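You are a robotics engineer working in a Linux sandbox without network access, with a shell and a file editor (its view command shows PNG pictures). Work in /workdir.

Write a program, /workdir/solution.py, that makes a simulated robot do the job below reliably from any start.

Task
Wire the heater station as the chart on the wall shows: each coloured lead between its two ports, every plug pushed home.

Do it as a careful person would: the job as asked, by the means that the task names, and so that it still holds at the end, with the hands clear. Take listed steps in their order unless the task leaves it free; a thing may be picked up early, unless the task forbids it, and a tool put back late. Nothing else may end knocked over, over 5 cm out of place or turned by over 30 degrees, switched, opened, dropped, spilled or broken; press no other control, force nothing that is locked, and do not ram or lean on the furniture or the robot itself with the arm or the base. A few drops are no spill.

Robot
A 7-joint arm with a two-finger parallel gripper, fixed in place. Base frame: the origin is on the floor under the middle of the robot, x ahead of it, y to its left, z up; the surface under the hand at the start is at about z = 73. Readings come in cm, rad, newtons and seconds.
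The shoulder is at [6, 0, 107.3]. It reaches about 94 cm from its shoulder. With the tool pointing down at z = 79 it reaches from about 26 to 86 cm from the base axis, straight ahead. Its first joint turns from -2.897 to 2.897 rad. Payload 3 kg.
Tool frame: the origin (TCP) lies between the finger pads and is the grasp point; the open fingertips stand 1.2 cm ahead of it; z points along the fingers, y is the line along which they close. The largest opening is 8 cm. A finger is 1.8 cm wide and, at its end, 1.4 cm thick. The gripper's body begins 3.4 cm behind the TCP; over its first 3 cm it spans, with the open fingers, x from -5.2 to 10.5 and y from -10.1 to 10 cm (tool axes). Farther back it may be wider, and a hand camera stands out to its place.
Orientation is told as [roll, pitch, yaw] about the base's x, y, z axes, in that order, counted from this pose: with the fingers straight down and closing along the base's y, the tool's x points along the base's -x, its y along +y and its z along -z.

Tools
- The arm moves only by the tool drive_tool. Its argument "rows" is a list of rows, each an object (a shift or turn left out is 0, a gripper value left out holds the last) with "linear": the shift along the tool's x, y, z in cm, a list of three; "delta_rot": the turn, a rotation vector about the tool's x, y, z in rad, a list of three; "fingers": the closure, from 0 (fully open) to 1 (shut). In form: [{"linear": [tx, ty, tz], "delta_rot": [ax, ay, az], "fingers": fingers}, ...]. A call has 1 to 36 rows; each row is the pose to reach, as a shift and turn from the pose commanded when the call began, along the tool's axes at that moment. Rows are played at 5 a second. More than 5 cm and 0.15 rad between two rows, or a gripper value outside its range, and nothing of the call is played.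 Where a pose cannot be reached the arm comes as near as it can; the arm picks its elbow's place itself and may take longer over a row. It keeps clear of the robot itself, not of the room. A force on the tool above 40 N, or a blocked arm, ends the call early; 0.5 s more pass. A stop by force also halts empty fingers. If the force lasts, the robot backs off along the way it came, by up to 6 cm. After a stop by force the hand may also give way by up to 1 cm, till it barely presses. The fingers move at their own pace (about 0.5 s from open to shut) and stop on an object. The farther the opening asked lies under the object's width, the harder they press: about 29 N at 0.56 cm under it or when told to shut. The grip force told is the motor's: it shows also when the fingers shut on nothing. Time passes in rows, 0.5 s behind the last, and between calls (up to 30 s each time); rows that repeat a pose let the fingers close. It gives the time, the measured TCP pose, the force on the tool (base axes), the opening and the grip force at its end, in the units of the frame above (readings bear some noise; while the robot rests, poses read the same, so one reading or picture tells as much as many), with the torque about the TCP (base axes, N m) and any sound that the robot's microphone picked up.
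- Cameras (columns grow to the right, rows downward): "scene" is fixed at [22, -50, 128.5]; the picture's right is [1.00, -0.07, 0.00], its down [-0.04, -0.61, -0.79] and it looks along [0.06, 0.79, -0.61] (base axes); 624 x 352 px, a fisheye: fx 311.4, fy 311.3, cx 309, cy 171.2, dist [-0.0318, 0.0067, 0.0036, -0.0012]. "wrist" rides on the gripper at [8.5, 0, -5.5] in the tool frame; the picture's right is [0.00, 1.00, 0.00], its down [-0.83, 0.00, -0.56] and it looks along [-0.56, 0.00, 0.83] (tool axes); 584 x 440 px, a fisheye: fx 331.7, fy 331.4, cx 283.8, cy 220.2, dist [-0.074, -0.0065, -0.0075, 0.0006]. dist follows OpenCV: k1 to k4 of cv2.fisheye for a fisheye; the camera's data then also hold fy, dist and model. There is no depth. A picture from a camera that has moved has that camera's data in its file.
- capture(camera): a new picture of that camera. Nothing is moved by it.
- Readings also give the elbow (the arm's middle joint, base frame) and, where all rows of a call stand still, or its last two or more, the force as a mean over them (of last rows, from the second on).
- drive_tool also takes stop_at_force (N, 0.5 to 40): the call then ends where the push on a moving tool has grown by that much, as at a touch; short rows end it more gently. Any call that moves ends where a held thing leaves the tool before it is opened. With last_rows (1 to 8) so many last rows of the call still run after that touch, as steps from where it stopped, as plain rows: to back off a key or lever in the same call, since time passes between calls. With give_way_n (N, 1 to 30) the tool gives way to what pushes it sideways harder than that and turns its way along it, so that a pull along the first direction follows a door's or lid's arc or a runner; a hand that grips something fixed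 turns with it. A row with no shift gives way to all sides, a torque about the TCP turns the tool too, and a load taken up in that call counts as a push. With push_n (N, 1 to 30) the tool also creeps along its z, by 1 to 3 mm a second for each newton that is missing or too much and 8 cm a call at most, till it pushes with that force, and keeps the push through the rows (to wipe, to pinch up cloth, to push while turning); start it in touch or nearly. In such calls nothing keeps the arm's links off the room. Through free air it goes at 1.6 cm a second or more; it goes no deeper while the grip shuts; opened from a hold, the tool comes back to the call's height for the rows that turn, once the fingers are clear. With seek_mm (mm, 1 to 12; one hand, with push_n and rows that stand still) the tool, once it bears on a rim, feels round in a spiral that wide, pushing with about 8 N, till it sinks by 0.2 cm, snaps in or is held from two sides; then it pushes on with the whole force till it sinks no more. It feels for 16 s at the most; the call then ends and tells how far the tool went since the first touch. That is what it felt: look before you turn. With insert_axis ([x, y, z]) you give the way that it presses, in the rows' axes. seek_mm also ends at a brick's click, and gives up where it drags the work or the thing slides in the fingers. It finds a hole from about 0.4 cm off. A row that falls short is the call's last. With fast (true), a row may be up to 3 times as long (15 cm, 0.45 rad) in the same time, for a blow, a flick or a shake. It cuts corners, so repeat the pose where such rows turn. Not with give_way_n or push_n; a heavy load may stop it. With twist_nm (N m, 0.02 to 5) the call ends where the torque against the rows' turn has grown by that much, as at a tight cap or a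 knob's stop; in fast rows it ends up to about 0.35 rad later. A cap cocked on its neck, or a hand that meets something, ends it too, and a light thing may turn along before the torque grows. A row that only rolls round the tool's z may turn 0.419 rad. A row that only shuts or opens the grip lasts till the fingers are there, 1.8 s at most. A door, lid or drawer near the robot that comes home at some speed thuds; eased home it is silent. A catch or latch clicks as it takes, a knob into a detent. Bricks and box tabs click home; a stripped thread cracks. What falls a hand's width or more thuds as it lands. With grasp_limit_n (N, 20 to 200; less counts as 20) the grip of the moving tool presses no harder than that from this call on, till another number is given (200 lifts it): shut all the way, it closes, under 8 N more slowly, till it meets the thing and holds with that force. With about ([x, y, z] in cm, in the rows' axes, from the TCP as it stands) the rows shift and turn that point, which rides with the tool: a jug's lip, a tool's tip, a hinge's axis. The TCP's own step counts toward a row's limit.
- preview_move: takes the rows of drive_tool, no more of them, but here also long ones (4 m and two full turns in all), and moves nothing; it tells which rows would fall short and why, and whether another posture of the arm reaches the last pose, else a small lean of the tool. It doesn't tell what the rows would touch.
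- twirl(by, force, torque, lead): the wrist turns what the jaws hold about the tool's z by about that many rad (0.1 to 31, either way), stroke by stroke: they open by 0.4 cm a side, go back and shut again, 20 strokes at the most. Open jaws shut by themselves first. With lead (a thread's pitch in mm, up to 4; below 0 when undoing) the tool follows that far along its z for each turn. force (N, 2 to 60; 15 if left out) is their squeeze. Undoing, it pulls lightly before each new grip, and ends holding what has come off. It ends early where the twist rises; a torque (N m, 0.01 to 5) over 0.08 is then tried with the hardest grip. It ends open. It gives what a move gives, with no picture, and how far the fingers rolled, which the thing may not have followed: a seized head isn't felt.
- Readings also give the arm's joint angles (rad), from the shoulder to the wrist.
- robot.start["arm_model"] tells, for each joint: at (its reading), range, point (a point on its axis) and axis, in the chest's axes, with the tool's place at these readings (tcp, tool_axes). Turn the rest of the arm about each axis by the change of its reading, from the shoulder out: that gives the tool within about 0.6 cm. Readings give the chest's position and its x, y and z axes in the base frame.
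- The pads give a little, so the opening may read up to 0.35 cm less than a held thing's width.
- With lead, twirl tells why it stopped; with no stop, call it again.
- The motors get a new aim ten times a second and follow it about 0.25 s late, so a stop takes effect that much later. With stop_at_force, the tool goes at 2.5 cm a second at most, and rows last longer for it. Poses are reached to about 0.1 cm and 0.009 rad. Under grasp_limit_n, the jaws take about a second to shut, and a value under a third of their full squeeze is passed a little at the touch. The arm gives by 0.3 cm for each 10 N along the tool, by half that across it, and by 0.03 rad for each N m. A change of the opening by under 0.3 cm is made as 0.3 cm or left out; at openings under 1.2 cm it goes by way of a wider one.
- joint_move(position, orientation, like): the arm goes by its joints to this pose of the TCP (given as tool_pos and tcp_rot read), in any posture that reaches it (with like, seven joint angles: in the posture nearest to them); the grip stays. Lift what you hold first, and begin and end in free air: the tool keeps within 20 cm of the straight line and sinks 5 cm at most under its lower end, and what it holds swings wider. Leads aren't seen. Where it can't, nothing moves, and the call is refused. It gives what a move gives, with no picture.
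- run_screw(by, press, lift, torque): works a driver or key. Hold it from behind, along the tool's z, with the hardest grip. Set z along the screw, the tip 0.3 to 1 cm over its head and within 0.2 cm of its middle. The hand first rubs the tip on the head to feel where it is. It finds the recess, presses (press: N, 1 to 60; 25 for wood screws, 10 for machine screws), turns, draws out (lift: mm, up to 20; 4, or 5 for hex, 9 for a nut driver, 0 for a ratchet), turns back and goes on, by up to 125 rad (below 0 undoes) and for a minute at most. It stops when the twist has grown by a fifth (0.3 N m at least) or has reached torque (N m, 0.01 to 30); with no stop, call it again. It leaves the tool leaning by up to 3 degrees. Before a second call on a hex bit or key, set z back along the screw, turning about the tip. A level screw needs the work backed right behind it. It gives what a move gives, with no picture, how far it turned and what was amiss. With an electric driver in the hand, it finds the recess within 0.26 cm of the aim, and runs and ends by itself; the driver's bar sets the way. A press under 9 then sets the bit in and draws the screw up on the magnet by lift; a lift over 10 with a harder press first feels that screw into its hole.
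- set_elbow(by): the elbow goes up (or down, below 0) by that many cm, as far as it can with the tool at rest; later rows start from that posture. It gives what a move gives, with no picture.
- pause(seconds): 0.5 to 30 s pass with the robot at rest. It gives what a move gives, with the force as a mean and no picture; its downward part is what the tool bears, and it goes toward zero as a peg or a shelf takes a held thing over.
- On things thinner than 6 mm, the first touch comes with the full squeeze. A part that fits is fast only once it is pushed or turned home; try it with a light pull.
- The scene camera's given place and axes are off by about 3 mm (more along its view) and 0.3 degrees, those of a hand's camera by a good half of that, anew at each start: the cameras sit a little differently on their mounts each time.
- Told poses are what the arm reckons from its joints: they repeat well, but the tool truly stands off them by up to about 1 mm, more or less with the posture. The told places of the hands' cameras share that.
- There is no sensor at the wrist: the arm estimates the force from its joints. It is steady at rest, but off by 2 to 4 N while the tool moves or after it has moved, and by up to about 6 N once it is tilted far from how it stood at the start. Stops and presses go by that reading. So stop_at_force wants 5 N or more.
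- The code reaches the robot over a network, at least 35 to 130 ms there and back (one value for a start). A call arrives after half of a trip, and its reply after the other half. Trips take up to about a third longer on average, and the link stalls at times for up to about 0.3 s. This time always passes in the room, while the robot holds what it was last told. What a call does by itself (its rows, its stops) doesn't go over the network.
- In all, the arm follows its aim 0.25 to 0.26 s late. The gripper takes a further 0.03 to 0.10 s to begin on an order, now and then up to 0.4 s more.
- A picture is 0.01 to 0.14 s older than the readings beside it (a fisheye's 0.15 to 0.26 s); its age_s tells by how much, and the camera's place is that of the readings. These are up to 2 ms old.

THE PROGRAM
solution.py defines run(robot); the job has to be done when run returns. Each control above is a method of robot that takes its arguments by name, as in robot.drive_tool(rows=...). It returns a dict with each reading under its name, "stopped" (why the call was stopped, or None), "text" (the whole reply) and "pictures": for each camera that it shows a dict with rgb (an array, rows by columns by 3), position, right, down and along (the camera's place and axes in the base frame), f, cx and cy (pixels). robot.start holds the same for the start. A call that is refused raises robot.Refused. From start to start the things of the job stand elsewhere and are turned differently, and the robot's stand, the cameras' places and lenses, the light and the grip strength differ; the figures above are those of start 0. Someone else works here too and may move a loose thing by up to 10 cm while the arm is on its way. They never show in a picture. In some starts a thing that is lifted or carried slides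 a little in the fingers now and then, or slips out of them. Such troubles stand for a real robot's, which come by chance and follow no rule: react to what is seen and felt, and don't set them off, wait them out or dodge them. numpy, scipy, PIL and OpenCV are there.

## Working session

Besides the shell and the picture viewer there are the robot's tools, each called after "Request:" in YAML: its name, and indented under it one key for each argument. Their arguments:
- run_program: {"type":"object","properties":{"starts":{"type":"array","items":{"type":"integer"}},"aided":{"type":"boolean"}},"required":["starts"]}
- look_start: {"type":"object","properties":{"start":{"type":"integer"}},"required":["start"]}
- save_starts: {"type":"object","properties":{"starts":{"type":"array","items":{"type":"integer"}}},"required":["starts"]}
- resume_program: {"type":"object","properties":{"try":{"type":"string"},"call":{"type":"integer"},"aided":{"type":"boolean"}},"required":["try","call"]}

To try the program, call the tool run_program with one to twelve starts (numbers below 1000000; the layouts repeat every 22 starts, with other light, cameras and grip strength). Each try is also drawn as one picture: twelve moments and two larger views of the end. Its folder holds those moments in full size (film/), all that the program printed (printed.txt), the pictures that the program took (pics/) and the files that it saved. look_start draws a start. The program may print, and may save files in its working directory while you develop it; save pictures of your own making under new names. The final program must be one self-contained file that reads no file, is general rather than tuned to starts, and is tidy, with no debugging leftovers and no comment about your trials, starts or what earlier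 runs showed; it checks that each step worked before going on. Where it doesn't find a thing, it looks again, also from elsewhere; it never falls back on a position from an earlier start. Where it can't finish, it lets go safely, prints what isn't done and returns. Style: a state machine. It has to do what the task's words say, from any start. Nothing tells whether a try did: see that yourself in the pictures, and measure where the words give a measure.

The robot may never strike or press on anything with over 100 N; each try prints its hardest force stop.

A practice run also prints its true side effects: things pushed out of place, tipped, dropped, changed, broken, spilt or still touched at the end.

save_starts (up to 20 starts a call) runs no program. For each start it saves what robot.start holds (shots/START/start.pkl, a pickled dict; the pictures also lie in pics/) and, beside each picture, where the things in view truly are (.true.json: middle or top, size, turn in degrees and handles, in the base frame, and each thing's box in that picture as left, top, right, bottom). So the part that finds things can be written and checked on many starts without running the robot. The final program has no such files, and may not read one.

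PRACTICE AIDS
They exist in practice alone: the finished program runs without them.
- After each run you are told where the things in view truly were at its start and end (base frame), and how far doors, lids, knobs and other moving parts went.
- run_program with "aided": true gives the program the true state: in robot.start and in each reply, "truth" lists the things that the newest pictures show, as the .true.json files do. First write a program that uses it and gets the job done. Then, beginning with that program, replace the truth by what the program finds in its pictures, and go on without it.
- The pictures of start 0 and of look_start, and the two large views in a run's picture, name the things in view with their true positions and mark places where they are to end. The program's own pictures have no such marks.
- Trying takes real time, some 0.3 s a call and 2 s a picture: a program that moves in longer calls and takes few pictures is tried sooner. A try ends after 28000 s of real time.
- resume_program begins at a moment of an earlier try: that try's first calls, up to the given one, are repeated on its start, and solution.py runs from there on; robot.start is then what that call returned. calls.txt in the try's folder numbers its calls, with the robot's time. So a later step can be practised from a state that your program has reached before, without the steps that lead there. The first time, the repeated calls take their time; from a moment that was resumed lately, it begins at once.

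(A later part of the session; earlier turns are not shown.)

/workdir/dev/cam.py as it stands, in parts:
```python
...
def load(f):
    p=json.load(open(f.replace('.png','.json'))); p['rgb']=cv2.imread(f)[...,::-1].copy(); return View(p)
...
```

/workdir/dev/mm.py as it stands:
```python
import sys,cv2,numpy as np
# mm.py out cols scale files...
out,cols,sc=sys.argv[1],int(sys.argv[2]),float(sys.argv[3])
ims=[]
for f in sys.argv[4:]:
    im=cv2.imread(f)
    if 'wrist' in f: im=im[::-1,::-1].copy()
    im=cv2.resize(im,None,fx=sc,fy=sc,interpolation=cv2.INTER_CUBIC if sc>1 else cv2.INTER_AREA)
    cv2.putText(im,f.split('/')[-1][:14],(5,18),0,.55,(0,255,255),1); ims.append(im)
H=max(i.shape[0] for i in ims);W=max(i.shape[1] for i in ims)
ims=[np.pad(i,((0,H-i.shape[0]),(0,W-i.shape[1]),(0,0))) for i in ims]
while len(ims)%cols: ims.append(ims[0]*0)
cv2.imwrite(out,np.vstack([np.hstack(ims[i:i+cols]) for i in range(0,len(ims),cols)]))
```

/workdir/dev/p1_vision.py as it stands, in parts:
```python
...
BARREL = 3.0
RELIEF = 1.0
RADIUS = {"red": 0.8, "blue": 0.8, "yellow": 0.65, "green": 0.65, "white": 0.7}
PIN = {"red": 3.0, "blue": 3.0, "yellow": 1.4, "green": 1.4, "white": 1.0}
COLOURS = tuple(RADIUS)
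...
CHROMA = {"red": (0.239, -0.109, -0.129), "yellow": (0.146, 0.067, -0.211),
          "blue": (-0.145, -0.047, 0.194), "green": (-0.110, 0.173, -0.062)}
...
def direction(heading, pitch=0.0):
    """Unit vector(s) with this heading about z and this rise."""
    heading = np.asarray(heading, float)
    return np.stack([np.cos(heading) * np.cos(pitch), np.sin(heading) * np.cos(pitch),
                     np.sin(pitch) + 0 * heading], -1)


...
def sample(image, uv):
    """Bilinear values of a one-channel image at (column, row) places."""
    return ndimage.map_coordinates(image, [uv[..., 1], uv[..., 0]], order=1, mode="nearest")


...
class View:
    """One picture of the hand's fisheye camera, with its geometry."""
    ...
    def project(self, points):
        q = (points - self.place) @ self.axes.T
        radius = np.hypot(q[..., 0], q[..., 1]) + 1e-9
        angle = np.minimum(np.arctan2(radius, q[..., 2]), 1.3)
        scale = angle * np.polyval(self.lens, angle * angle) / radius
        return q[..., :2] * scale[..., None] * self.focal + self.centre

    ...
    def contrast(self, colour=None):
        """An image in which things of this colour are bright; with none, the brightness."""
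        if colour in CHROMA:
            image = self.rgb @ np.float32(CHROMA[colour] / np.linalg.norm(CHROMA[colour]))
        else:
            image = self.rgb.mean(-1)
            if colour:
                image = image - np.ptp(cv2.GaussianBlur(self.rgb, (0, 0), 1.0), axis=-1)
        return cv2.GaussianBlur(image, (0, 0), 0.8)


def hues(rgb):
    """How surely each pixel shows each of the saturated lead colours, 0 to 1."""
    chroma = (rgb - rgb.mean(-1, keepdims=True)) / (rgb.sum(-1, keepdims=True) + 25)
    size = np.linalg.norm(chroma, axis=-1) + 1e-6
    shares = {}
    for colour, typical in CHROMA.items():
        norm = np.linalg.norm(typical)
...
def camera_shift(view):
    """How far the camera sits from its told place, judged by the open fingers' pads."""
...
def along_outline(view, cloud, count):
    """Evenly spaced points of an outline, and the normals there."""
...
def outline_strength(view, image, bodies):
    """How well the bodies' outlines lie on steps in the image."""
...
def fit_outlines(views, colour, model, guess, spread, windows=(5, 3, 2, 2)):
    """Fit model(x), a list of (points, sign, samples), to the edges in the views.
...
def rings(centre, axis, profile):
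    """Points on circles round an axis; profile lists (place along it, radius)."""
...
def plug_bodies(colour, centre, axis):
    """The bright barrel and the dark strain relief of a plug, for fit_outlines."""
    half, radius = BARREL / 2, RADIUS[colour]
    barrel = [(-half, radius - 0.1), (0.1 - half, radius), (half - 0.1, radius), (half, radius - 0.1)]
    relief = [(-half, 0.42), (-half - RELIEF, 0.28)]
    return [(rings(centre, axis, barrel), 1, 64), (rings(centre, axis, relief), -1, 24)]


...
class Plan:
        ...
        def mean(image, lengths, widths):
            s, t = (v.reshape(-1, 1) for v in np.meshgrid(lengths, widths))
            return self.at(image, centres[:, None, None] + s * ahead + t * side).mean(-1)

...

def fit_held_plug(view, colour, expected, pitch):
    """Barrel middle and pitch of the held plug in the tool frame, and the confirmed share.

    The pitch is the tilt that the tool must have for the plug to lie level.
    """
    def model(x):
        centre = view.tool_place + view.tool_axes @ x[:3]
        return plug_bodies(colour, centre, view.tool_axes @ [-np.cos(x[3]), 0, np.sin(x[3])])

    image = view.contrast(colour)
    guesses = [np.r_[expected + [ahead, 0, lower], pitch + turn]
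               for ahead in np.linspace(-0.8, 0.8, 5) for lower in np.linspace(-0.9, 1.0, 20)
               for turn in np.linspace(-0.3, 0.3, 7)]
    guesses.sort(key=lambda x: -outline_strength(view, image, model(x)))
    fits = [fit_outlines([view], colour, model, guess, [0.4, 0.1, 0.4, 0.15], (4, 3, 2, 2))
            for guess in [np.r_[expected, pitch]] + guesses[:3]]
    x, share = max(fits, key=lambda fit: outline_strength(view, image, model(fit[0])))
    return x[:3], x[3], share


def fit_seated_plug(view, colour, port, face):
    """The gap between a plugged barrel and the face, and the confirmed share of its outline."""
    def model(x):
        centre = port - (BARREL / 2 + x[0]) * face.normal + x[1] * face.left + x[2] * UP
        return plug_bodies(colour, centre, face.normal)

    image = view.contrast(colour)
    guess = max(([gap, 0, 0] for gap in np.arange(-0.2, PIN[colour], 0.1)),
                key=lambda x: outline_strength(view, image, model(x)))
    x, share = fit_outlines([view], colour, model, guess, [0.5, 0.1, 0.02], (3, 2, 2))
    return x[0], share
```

View /workdir/dev/a.png

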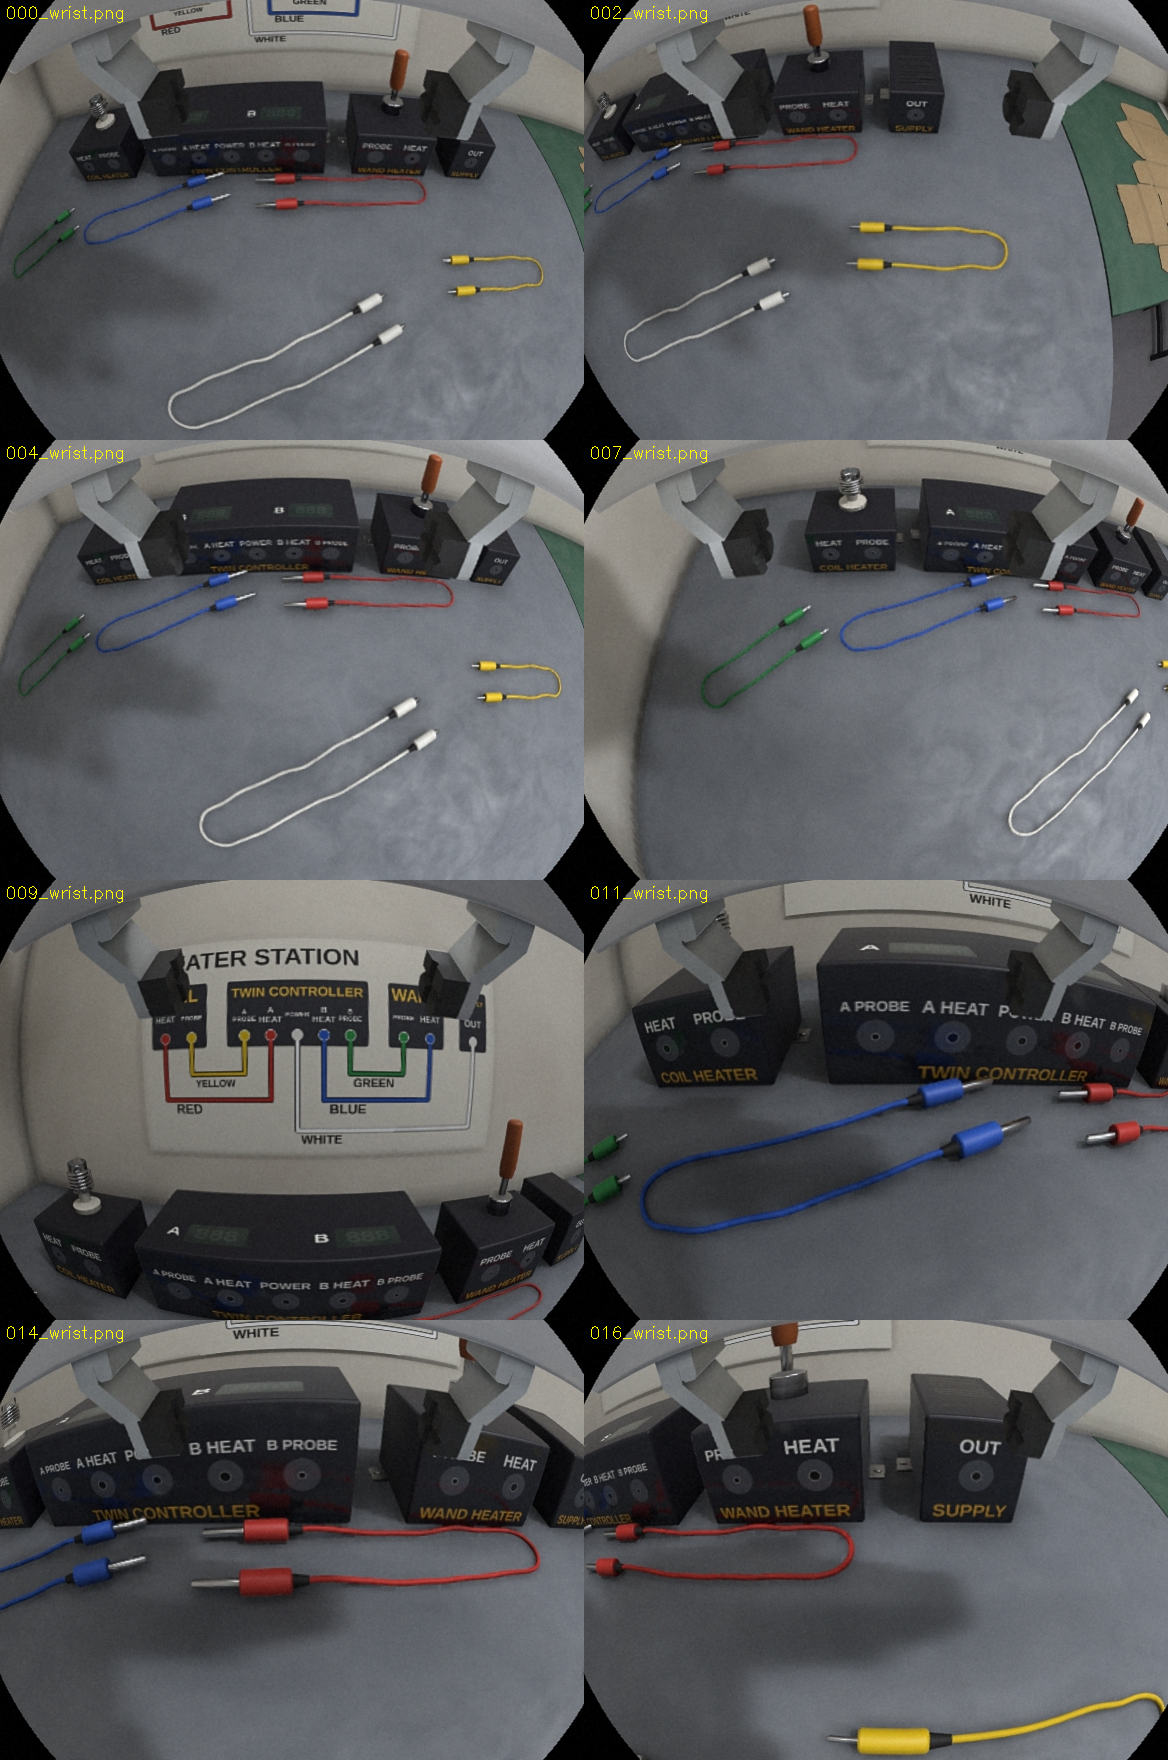

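View /workdir/dev/b.png

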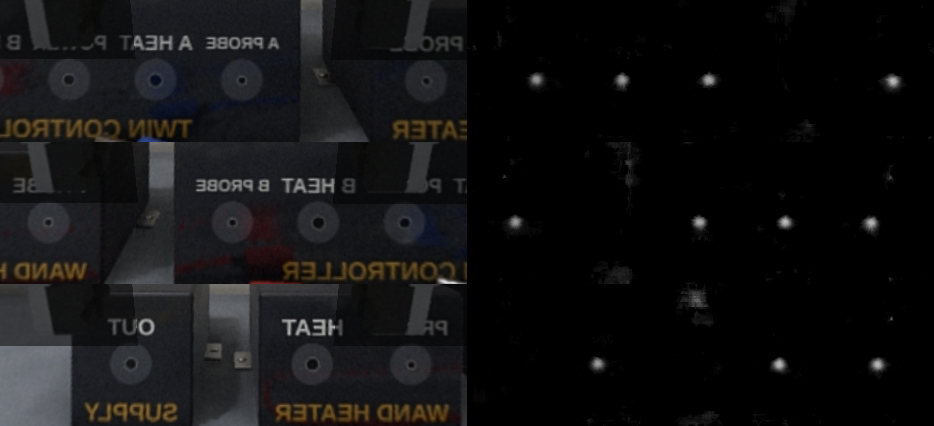

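```bash
cd /workdir/dev; cat ../runs/008_start2/calls.txt | cut -c1-130 | head -100; python - <<'E'
import pickle
log=pickle.load(open('../runs/008_start2/log.pkl','rb'))
print(len(log))
for i,r in enumerate(log):
    if r.get('pictures'):
        tt=r['truth']; tt=tt['things'] if isinstance(tt,dict) else tt
        print(i,[ (q) for q in tt if 'yellow' in q['name'] and 'plug' in q['name']][:1]); 
        if i>10: break
E
```

```text
1 2.6 s drive_tool
2 3.8 s drive_tool
3 4.7 s drive_tool
4 6.3 s drive_tool
5 7.5 s drive_tool
6 8.2 s drive_tool
7 8.3 s capture
8 11.5 s drive_tool
9 13.1 s drive_tool
10 13.2 s capture
11 14.5 s drive_tool
12 16.1 s drive_tool
13 16.2 s capture
14 17.8 s drive_tool
15 17.8 s capture
16 20.6 s drive_tool
17 20.7 s capture
18 22.8 s drive_tool
19 23.9 s drive_tool
20 24.7 s drive_tool
21 24.8 s capture
22 26.2 s drive_tool
23 27.6 s drive_tool
24 28.9 s drive_tool
25 30.3 s drive_tool
26 31.7 s drive_tool
27 33.1 s drive_tool
28 34.4 s drive_tool
29 35.8 s drive_tool
30 37.2 s drive_tool
31 38.6 s drive_tool
32 39.9 s drive_tool
33 40.0 s capture
34 42.2 s drive_tool
35 43.8 s drive_tool
36 43.9 s capture
37 44.0 s capture
38 47.5 s drive_tool
39 48.7 s drive_tool
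40 49.7 s drive_tool
41 51.7 s drive_tool
42 53.0 s drive_tool
43 53.8 s drive_tool
44 53.9 s capture
45 57.7 s drive_tool
46 59.2 s drive_tool
47 59.3 s capture
48 61.5 s drive_tool
49 63.1 s drive_tool
50 63.2 s capture
51 64.3 s drive_tool
52 65.9 s drive_tool
53 66.0 s capture
54 69.6 s drive_tool
55 70.8 s drive_tool
56 71.6 s drive_tool
57 71.7 s capture
58 73.1 s drive_tool
59 74.5 s drive_tool
60 75.8 s drive_tool
61 77.2 s drive_tool
62 78.6 s drive_tool
63 80.0 s drive_tool
64 81.3 s drive_tool
65 82.7 s drive_tool
66 84.1 s drive_tool
67 85.5 s drive_tool
68 86.8 s drive_tool
69 88.2 s drive_tool
70 89.6 s drive_tool
71 91.0 s drive_tool
72 92.3 s drive_tool
73 93.7 s drive_tool
74 95.1 s drive_tool
75 95.2 s capture
76 97.0 s drive_tool
77 98.6 s drive_tool
78 98.7 s capture
79 98.8 s capture
80 100.8 s drive_tool
81 100.8 s capture
53
6 [{'name': 'yellow plug', 'centre': [63.1, -40.8, 79.6], 'size': [1.3, 1.3, 5.4], 'yaw': 144.0, 'tilt': 90, 'foot_top_z': [78.9, 80.3]}]
9 [{'name': 'yellow plug', 'centre': [58.4, -29.6, 116.0], 'size': [1.3, 1.3, 5.4], 'yaw': 118.0, 'tilt': 90, 'foot_top_z': [115.3, 116.7]}]
12 [{'name': 'yellow plug', 'centre': [55.5, -22.0, 116.1], 'size': [1.3, 1.3, 5.4], 'yaw': 92.0, 'tilt': 90, 'foot_top_z': [115.4, 116.7]}]
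```

```bash
cd /workdir/dev; ls ../runs/008_start2/pics/*wrist.png ../runs/007_start2/pics/*wrist.png ../runs/009_start0/pics/*wrist.png | xargs -n1 basename | tr '\n' ' '; python mm.py a.png 3 0.7 ../runs/009_start0/pics/*wrist.png
```

```text
000_wrist.png 002_wrist.png 005_wrist.png 008_wrist.png 010_wrist.png 015_wrist.png 017_wrist.png 021_wrist.png 024_wrist.png 026_wrist.png 029_wrist.png 032_wrist.png 035_wrist.png 037_wrist.png 042_wrist.png 044_wrist.png 048_wrist.png 051_wrist.png 053_wrist.png 056_wrist.png 000_wrist.png 008_wrist.png 023_wrist.png 038_wrist.png 042_wrist.png 051_wrist.png 066_wrist.png 088_wrist.png 091_wrist.png 094_wrist.png 000_wrist.png 006_wrist.png 010_wrist.png 017_wrist.png 023_wrist.png 028_wrist.png 035_wrist.png 041_wrist.png 046_wrist.png 053_wrist.png 
```

View /workdir/dev/a.png

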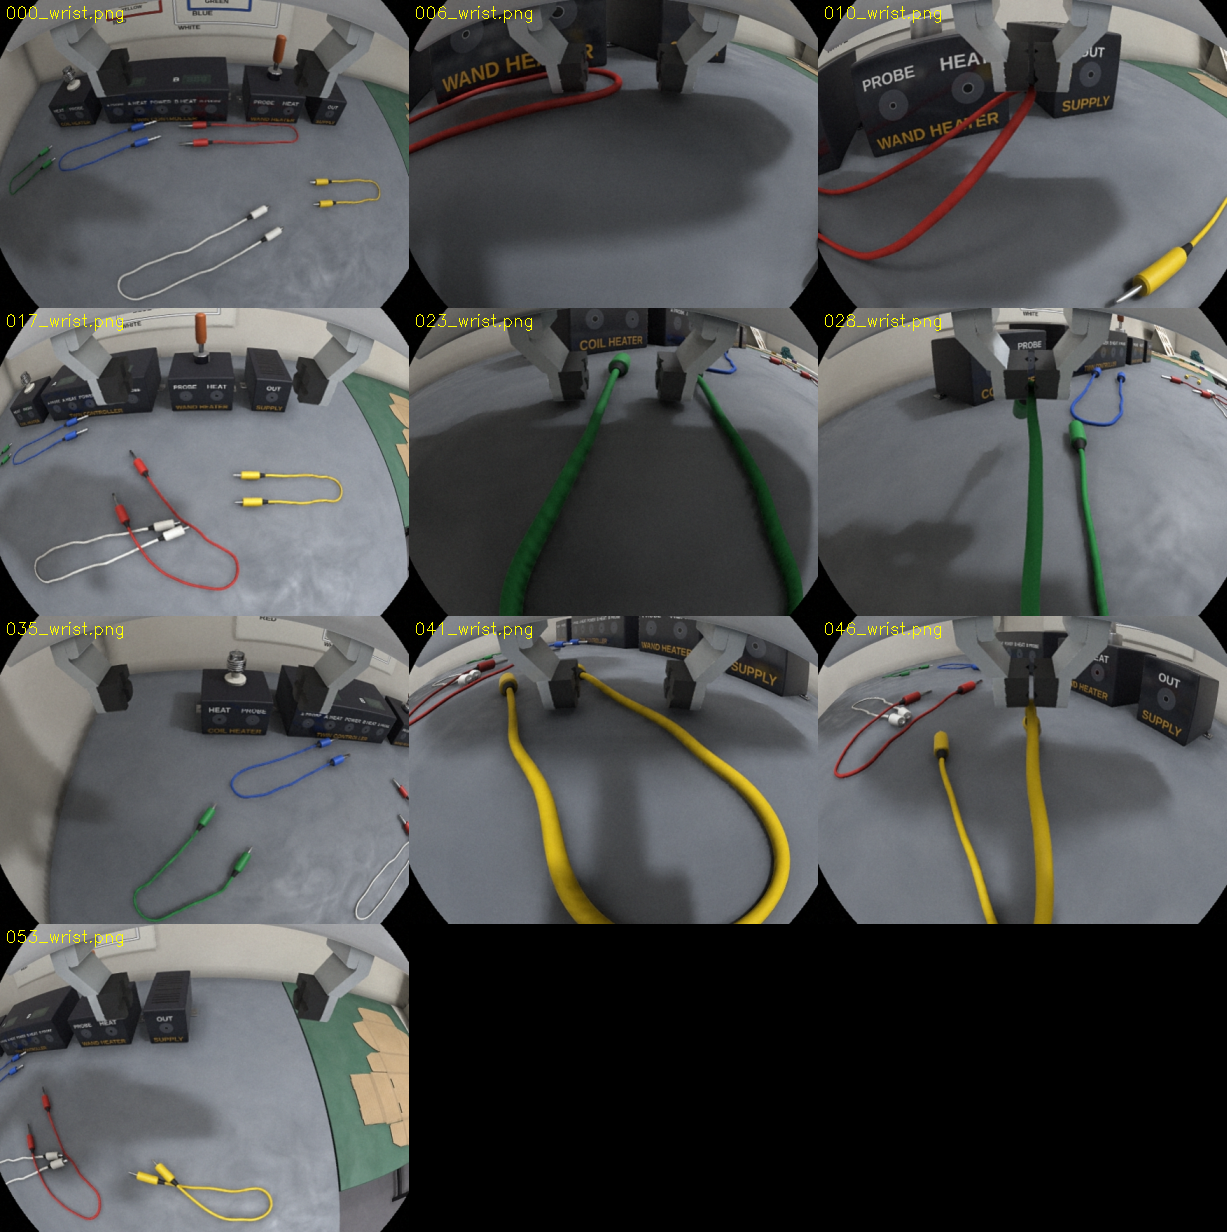

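```bash
cd /workdir/dev; cat > tv2.py <<'E'
from p1_vision import *
import pickle,time
np.set_printoptions(suppress=True,precision=2,linewidth=170)
start=pickle.load(open('../shots/2/start.pkl','rb'))
shift=camera_shift(View(start['pictures']['wrist'],np.zeros(3),np.ones(3),8.0))
v=View(start['pictures']['wrist'],shift,np.ones(3),8.); ref=np.median(v.rgb[20:200,150:430].reshape(-1,3),0); bal=ref/ref.mean()
ims=[]
for run in ('007_start2','008_start2'):
    log=pickle.load(open(f'../runs/{run}/log.pkl','rb')); w=8
    for i,r in enumerate(log):
        w=r.get('grip_width',w)
        if not r.get('pictures') or 'wrist' not in r['pictures']: continue
        v=View(r['pictures']['wrist'],shift,bal,w)
        tt=r['truth']; tt=tt['things'] if isinstance(tt,dict) else tt
        pl=[q for q in tt if 'plug' in q['name']]
        if not pl: continue
        q=min(pl,key=lambda q:np.linalg.norm(q['centre']-v.tool_place)); c=q['name'].split()[0]
        tilt=np.arcsin(v.tool_axes[2,0]*-1); 
        d=np.linalg.norm(q['centre']-v.tool_place)
        if w<1.6 and d<3:
            t=time.time()
            T=np.radians(20)
            exp=np.array([-np.cos(T),0,np.sin(T)])*0.5+np.array([np.sin(T),0,np.cos(T)])*(1.55-RADIUS[c])
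            cen,pitch,share=fit_held_plug(v,c,exp,T)
            ax=v.tool_axes@[-np.cos(pitch),0,np.sin(pitch)]; cw=v.tool_place+v.tool_axes@cen
            mid=cw+ax*(PIN[c]-1)/2
            print(run,i,c,'held',cen,exp,round(np.degrees(pitch),1),round(share,2),'err',mid-q['centre'],'elev',round(np.degrees(np.arcsin(ax[2])),1),q['tilt'],q['foot_top_z'],round(time.time()-t,1))
            im=np.clip(v.rgb*1.5,0,255).astype(np.uint8); S=3; im=cv2.resize(im,None,fx=S,fy=S,interpolation=cv2.INTER_CUBIC)
            for cl,_,_ in plug_bodies(c,cw,ax):
                for p in along_outline(v,cl,40)[0]: cv2.circle(im,tuple(np.round((p+.5)*S-.5).astype(int)),1,(255,0,255),-1)
            u=(v.project(cw)*S).astype(int); ims.append(im[u[1]-170:u[1]+130,u[0]-130:u[0]+130][::-1,::-1])
        else: print(run,i,c,w,round(d,1),q['centre'],v.tool_place)
while len(ims)%5: ims.append(ims[0]*0)
cv2.imwrite('a.png',np.vstack([np.hstack(ims[i:i+5]) for i in range(0,len(ims),5)])[...,::-1])
E
python tv2.py
```

```text
007_start2 1 white 3.6 8.9 [58.1, -15.2, 73.7] [ 57.99 -14.63  82.57]
007_start2 4 white 3.6 1.0 [58.1, -15.2, 73.7] [ 58.   -14.73  74.56]
007_start2 6 white held [-0.81  0.02  0.41] [-0.18  0.    0.97] 11.9 0.25 err [ 0.1  -0.4   0.72] elev 8.0 90 [73.0, 74.5] 0.9
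007_start2 8 white held [-0.15  0.    0.91] [-0.18  0.    0.97] 20.2 0.64 err [0.04 0.03 0.03] elev -0.4 90 [82.9, 84.5] 0.9
007_start2 13 white held [-0.28  0.01  1.41] [-0.18  0.    0.97] 32.7 0.73 err [ 0.23 -0.1  -0.38] elev -12.7 90 [76.7, 78.3] 0.8
007_start2 15 white held [-0.33  0.    1.44] [-0.18  0.    0.97] 32.7 0.75 err [ 0.23 -0.05 -0.41] elev -12.8 90 [76.7, 78.3] 0.8
007_start2 18 white held [-0.31 -0.01  1.42] [-0.18  0.    0.97] 32.7 0.75 err [ 0.17 -0.08 -0.43] elev -15.2 88 [76.4, 78.2] 0.8
007_start2 21 white 2.76 1.0 [78.3, -3.6, 77.3] [77.74 -3.69 78.13]
007_start2 23 white 2.76 9.0 [78.3, -3.6, 77.3] [76.8  -3.68 86.13]
007_start2 26 yellow 3.56 9.0 [63.0, -40.8, 73.6] [ 62.66 -41.29  82.57]
007_start2 29 yellow 3.56 1.1 [63.0, -40.8, 73.6] [ 62.76 -41.23  74.56]
007_start2 31 yellow held [-0.03  0.    0.99] [-0.16  0.    1.02] 20.4 0.83 err [ 0.05  0.04 -0.08] elev -0.5 90 [73.0, 74.4] 0.7
007_start2 33 yellow held [-0.   -0.    1.34] [-0.16  0.    1.02] 33.2 0.75 err [ 0.15  0.11 -0.46] elev -13.0 90 [83.0, 84.4] 0.7
007_start2 38 yellow held [ 0.08 -0.    1.31] [-0.16  0.    1.02] 33.6 0.72 err [ 0.19 -0.08 -0.42] elev -13.8 90 [76.9, 78.3] 0.7
007_start2 40 yellow held [ 0.08 -0.01  1.32] [-0.16  0.    1.02] 33.6 0.73 err [ 0.13 -0.07 -0.4 ] elev -13.6 90 [76.9, 78.3] 0.7
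007_start2 43 yellow held [ 0.1  -0.    1.36] [-0.16  0.    1.02] 33.8 0.78 err [ 0.12 -0.08 -0.54] elev -14.9 91 [76.4, 77.9] 0.6
007_start2 46 yellow 2.85 0.9 [78.1, 6.8, 77.2] [77.68  6.71 78.03]
007_start2 48 yellow 2.85 8.9 [78.1, 6.8, 77.2] [76.71  6.71 86.02]
007_start2 51 yellow 7.97 32.7 [61.5, -9.9, 73.7] [ 53.9    0.05 103.92]
008_start2 6 yellow held [-0.1  -0.01  1.13] [-0.16  0.    1.02] 20.3 0.8 err [ 0.05  0.06 -0.11] elev -0.4 90 [78.9, 80.3] 0.7
008_start2 20 yellow held [ 0.02 -0.    1.46] [-0.16  0.    1.02] 34.0 0.78 err [ 0.14  0.   -0.43] elev -14.0 90 [76.4, 77.8] 0.7
008_start2 21 yellow held [-0.06 -0.01  1.57] [-0.16  0.    1.02] 34.3 0.72 err [ 0.25 -0.05 -0.52] elev -14.8 90 [76.5, 77.9] 0.6
008_start2 24 yellow 2.85 8.8 [78.5, 6.8, 77.2] [77.64  6.69 85.98]
008_start2 32 blue held [-0.43 -0.01  1.02] [-0.21  0.    0.88] 19.5 0.86 err [-0.09 -0.22 -0.04] elev 0.8 91 [79.0, 80.8] 0.7
008_start2 45 blue held [-0.23 -0.    1.27] [-0.21  0.    0.88] 31.6 0.67 err [ 0.13 -0.02 -0.63] elev -11.6 91 [76.5, 78.3] 0.7
008_start2 46 blue held [-0.32 -0.01  1.31] [-0.21  0.    0.88] 31.7 0.81 err [ 0.2  -0.09 -0.62] elev -12.4 90 [76.4, 78.0] 0.6
008_start2 49 blue 2.85 8.9 [79.3, -8.8, 77.2] [77.49 -8.83 85.88]
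008_start2 52 yellow 7.97 30.4 [52.9, -12.1, 73.7] [ 54.03 -10.04 104.02]
```

View /workdir/dev/a.png

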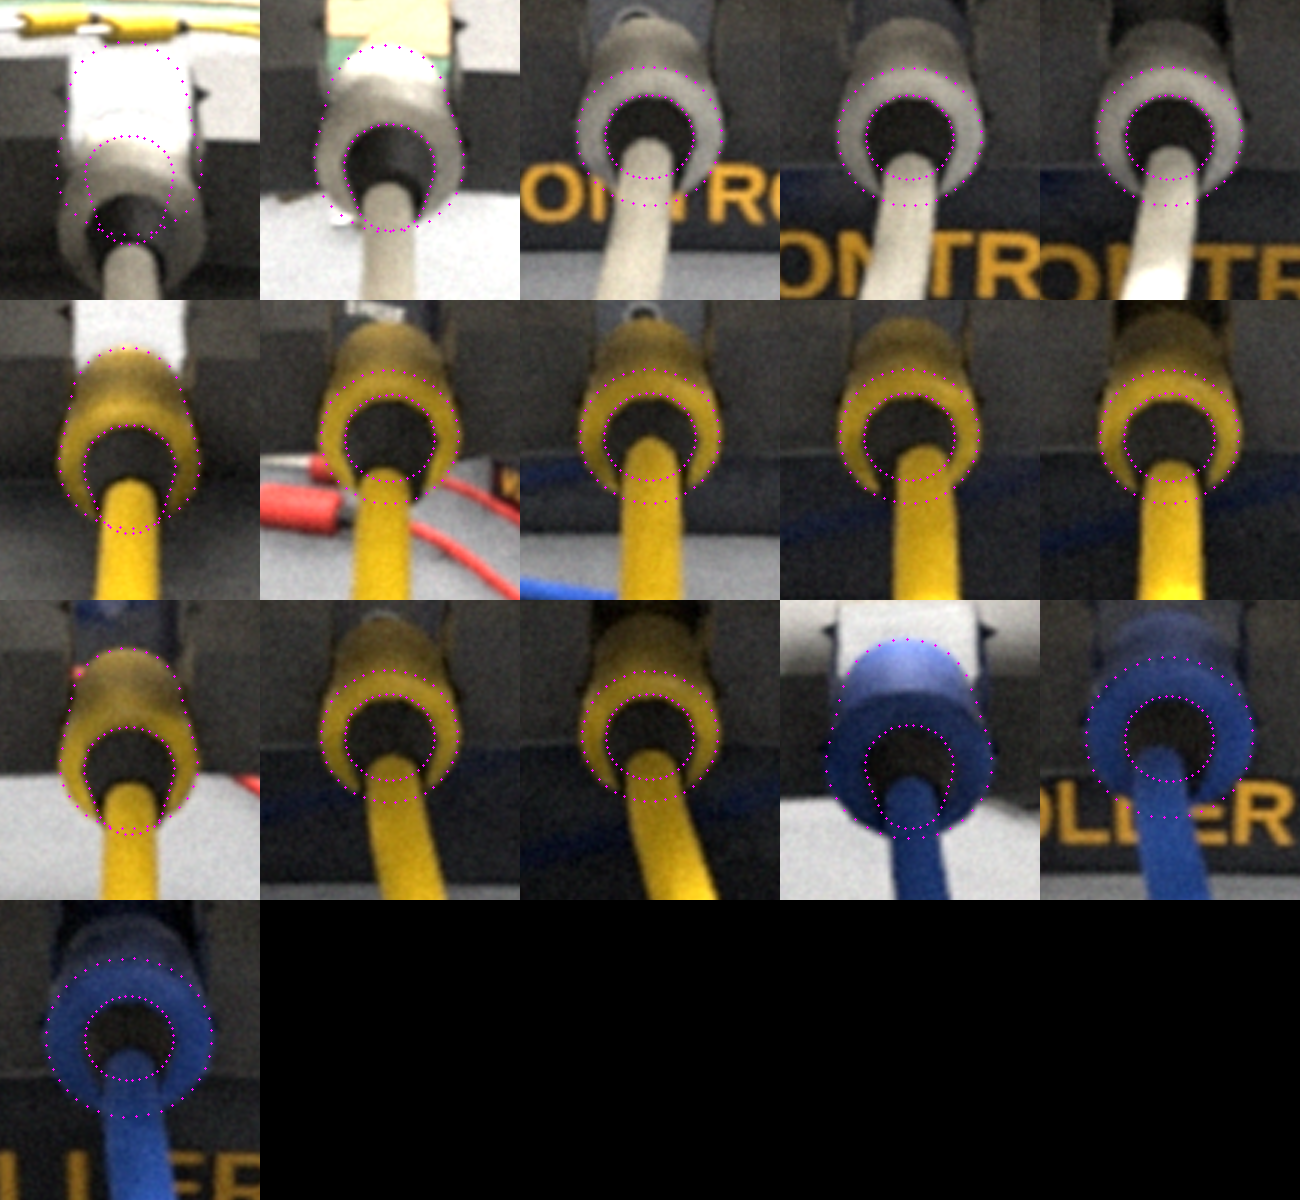

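```bash
cd /workdir/dev; python - <<'E'
s=open('p1_vision.py').read()
a=s.index('def fit_held_plug'); b=s.index('def fit_seated_plug')
s=s[:a]+'''def barrel_axis(pitch):
    """The axis, in the tool frame, of a held plug that lies level at this tilt of the tool."""
    return np.array([-np.cos(pitch), 0.0, np.sin(pitch)])


def fit_held_plug(view, colour, expected, pitch):
    """Barrel middle and pitch of the held plug in the tool frame, and the confirmed share.

    The barrel's rear face gives the place, the top of its front rim the pitch.
    """
    radius, axis = RADIUS[colour], view.tool_axes @ barrel_axis(pitch)

    def model(x):
        rear = view.tool_place + view.tool_axes @ x
        return [(rings(rear, axis, [(0, radius - 0.1), (0.1, radius)]), 1, 64),
                (rings(rear, axis, [(0, RELIEF_RADIUS)]), -1, 40)]

    image = view.contrast(colour)
    guesses = [expected + (ahead - BARREL / 2) * barrel_axis(pitch) + lower * barrel_axis(pitch + np.pi / 2)
               for ahead in np.linspace(-1.2, 1.2, 7) for lower in np.linspace(-1.0, 1.4, 49)]
    guess = max(guesses, key=lambda x: outline_strength(view, image, model(x)))
    rear, share = fit_outlines([view], colour, model, guess, [0.4, 0.1, 0.4], (4, 3, 2, 2))

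    def rim_step(trial):
        across, up, _ = direction(np.radians(np.linspace(45, 135, 15))).T
        ring = across[:, None] * [0, 1, 0] - up[:, None] * barrel_axis(trial + np.pi / 2)
        inner, outer = (sample(tint, view.project(view.tool_place + (
            rear + (BARREL - 0.05) * barrel_axis(trial) + (radius + margin) * ring) @ view.tool_axes.T))
            for margin in (-0.09, 0.05))
        return np.median(inner - outer) * np.exp(-0.5 * ((trial - pitch) / 0.25) ** 2)

    tint = view.tint(colour)
    pitch = max(pitch + np.linspace(-0.5, 0.15, 66), key=rim_step)
    return rear + BARREL / 2 * barrel_axis(pitch), pitch, share


'''+s[b:]
s=s.replace('''        return cv2.GaussianBlur(image, (0, 0), 0.8)

''','''        return cv2.GaussianBlur(image, (0, 0), 0.8)

    def tint(self, colour):
        """Like contrast, but alike in light and shade."""
        if colour in CHROMA:
            return self.contrast(colour) / (self.contrast() + 10)
        return np.log(self.contrast() + 10)

''',1)
s=s.replace("RELIEF = 1.0\n","RELIEF = 1.0\nRELIEF_RADIUS = 0.42\n").replace("relief = [(-half, 0.42)","relief = [(-half, RELIEF_RADIUS)")
open('p1_vision.py','w').write(s)
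E
python tv2.py | grep held
```

```text
007_start2 6 white held [-1.46  0.03  0.78] [-0.18  0.    0.97] 8.0 0.36 err [ 0.26 -1.12  0.59] elev 11.9 90 [73.0, 74.5] 0.3
007_start2 8 white held [-1.49  0.06  0.96] [-0.18  0.    0.97] 14.3 0.42 err [ 0.34 -1.21  0.43] elev 5.5 90 [82.9, 84.5] 0.3
007_start2 13 white held [-0.31  0.01  1.01] [-0.18  0.    0.97] 19.4 0.8 err [ 0.12 -0.1  -0.  ] elev 0.5 90 [76.7, 78.3] 0.3
007_start2 15 white held [-0.35 -0.    1.03] [-0.18  0.    0.97] 18.9 0.81 err [ 0.11 -0.06 -0.02] elev 1.0 90 [76.7, 78.3] 0.3
007_start2 18 white held [-0.33 -0.    1.02] [-0.18  0.    0.97] 19.4 0.81 err [ 0.06 -0.08 -0.05] elev -2.0 88 [76.4, 78.2] 0.3
007_start2 31 yellow held [0.07 0.01 0.93] [-0.16  0.    1.02] 21.1 0.84 err [-0.01 -0.05 -0.06] elev -1.3 90 [73.0, 74.4] 0.3
007_start2 33 yellow held [ 0.02 -0.    0.93] [-0.16  0.    1.02] 20.0 0.8 err [ 0.07 -0.02 -0.04] elev 0.2 90 [83.0, 84.4] 0.2
007_start2 38 yellow held [ 0.09 -0.01  0.91] [-0.16  0.    1.02] 20.0 0.8 err [ 0.05 -0.08  0.01] elev -0.2 90 [76.9, 78.3] 0.2
007_start2 40 yellow held [ 0.09 -0.01  0.91] [-0.16  0.    1.02] 20.0 0.8 err [-0.01 -0.07  0.03] elev -0.1 90 [76.9, 78.3] 0.2
007_start2 43 yellow held [-0.01  0.    0.68] [-0.16  0.    1.02] 8.5 0.81 err [ 0.   -0.09  0.23] elev 10.4 91 [76.4, 77.9] 0.2
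008_start2 6 yellow held [-0.08 -0.    1.08] [-0.16  0.    1.02] 19.4 0.67 err [ 0.02  0.04 -0.07] elev 0.5 90 [78.9, 80.3] 0.3
008_start2 20 yellow held [ 0.04 -0.    1.04] [-0.16  0.    1.02] 20.6 0.83 err [-0.01  0.    0.  ] elev -0.6 90 [76.4, 77.8] 0.2
008_start2 21 yellow held [-0.07 -0.01  0.87] [-0.16  0.    1.02] 10.8 0.8 err [ 0.04 -0.05  0.23] elev 8.7 90 [76.5, 77.9] 0.3
008_start2 32 blue held [-0.36 -0.01  0.98] [-0.21  0.    0.88] 19.4 0.53 err [-0.06 -0.15 -0.02] elev 0.8 91 [79.0, 80.8] 0.3
008_start2 45 blue held [-0.32 -0.01  0.93] [-0.21  0.    0.88] 18.3 0.8 err [ 0.12 -0.02 -0.05] elev 1.7 91 [76.5, 78.3] 0.3
008_start2 46 blue held [-0.35 -0.    0.77] [-0.21  0.    0.88] 12.6 0.89 err [ 0.07 -0.08  0.23] elev 6.7 90 [76.4, 78.0] 0.2
```

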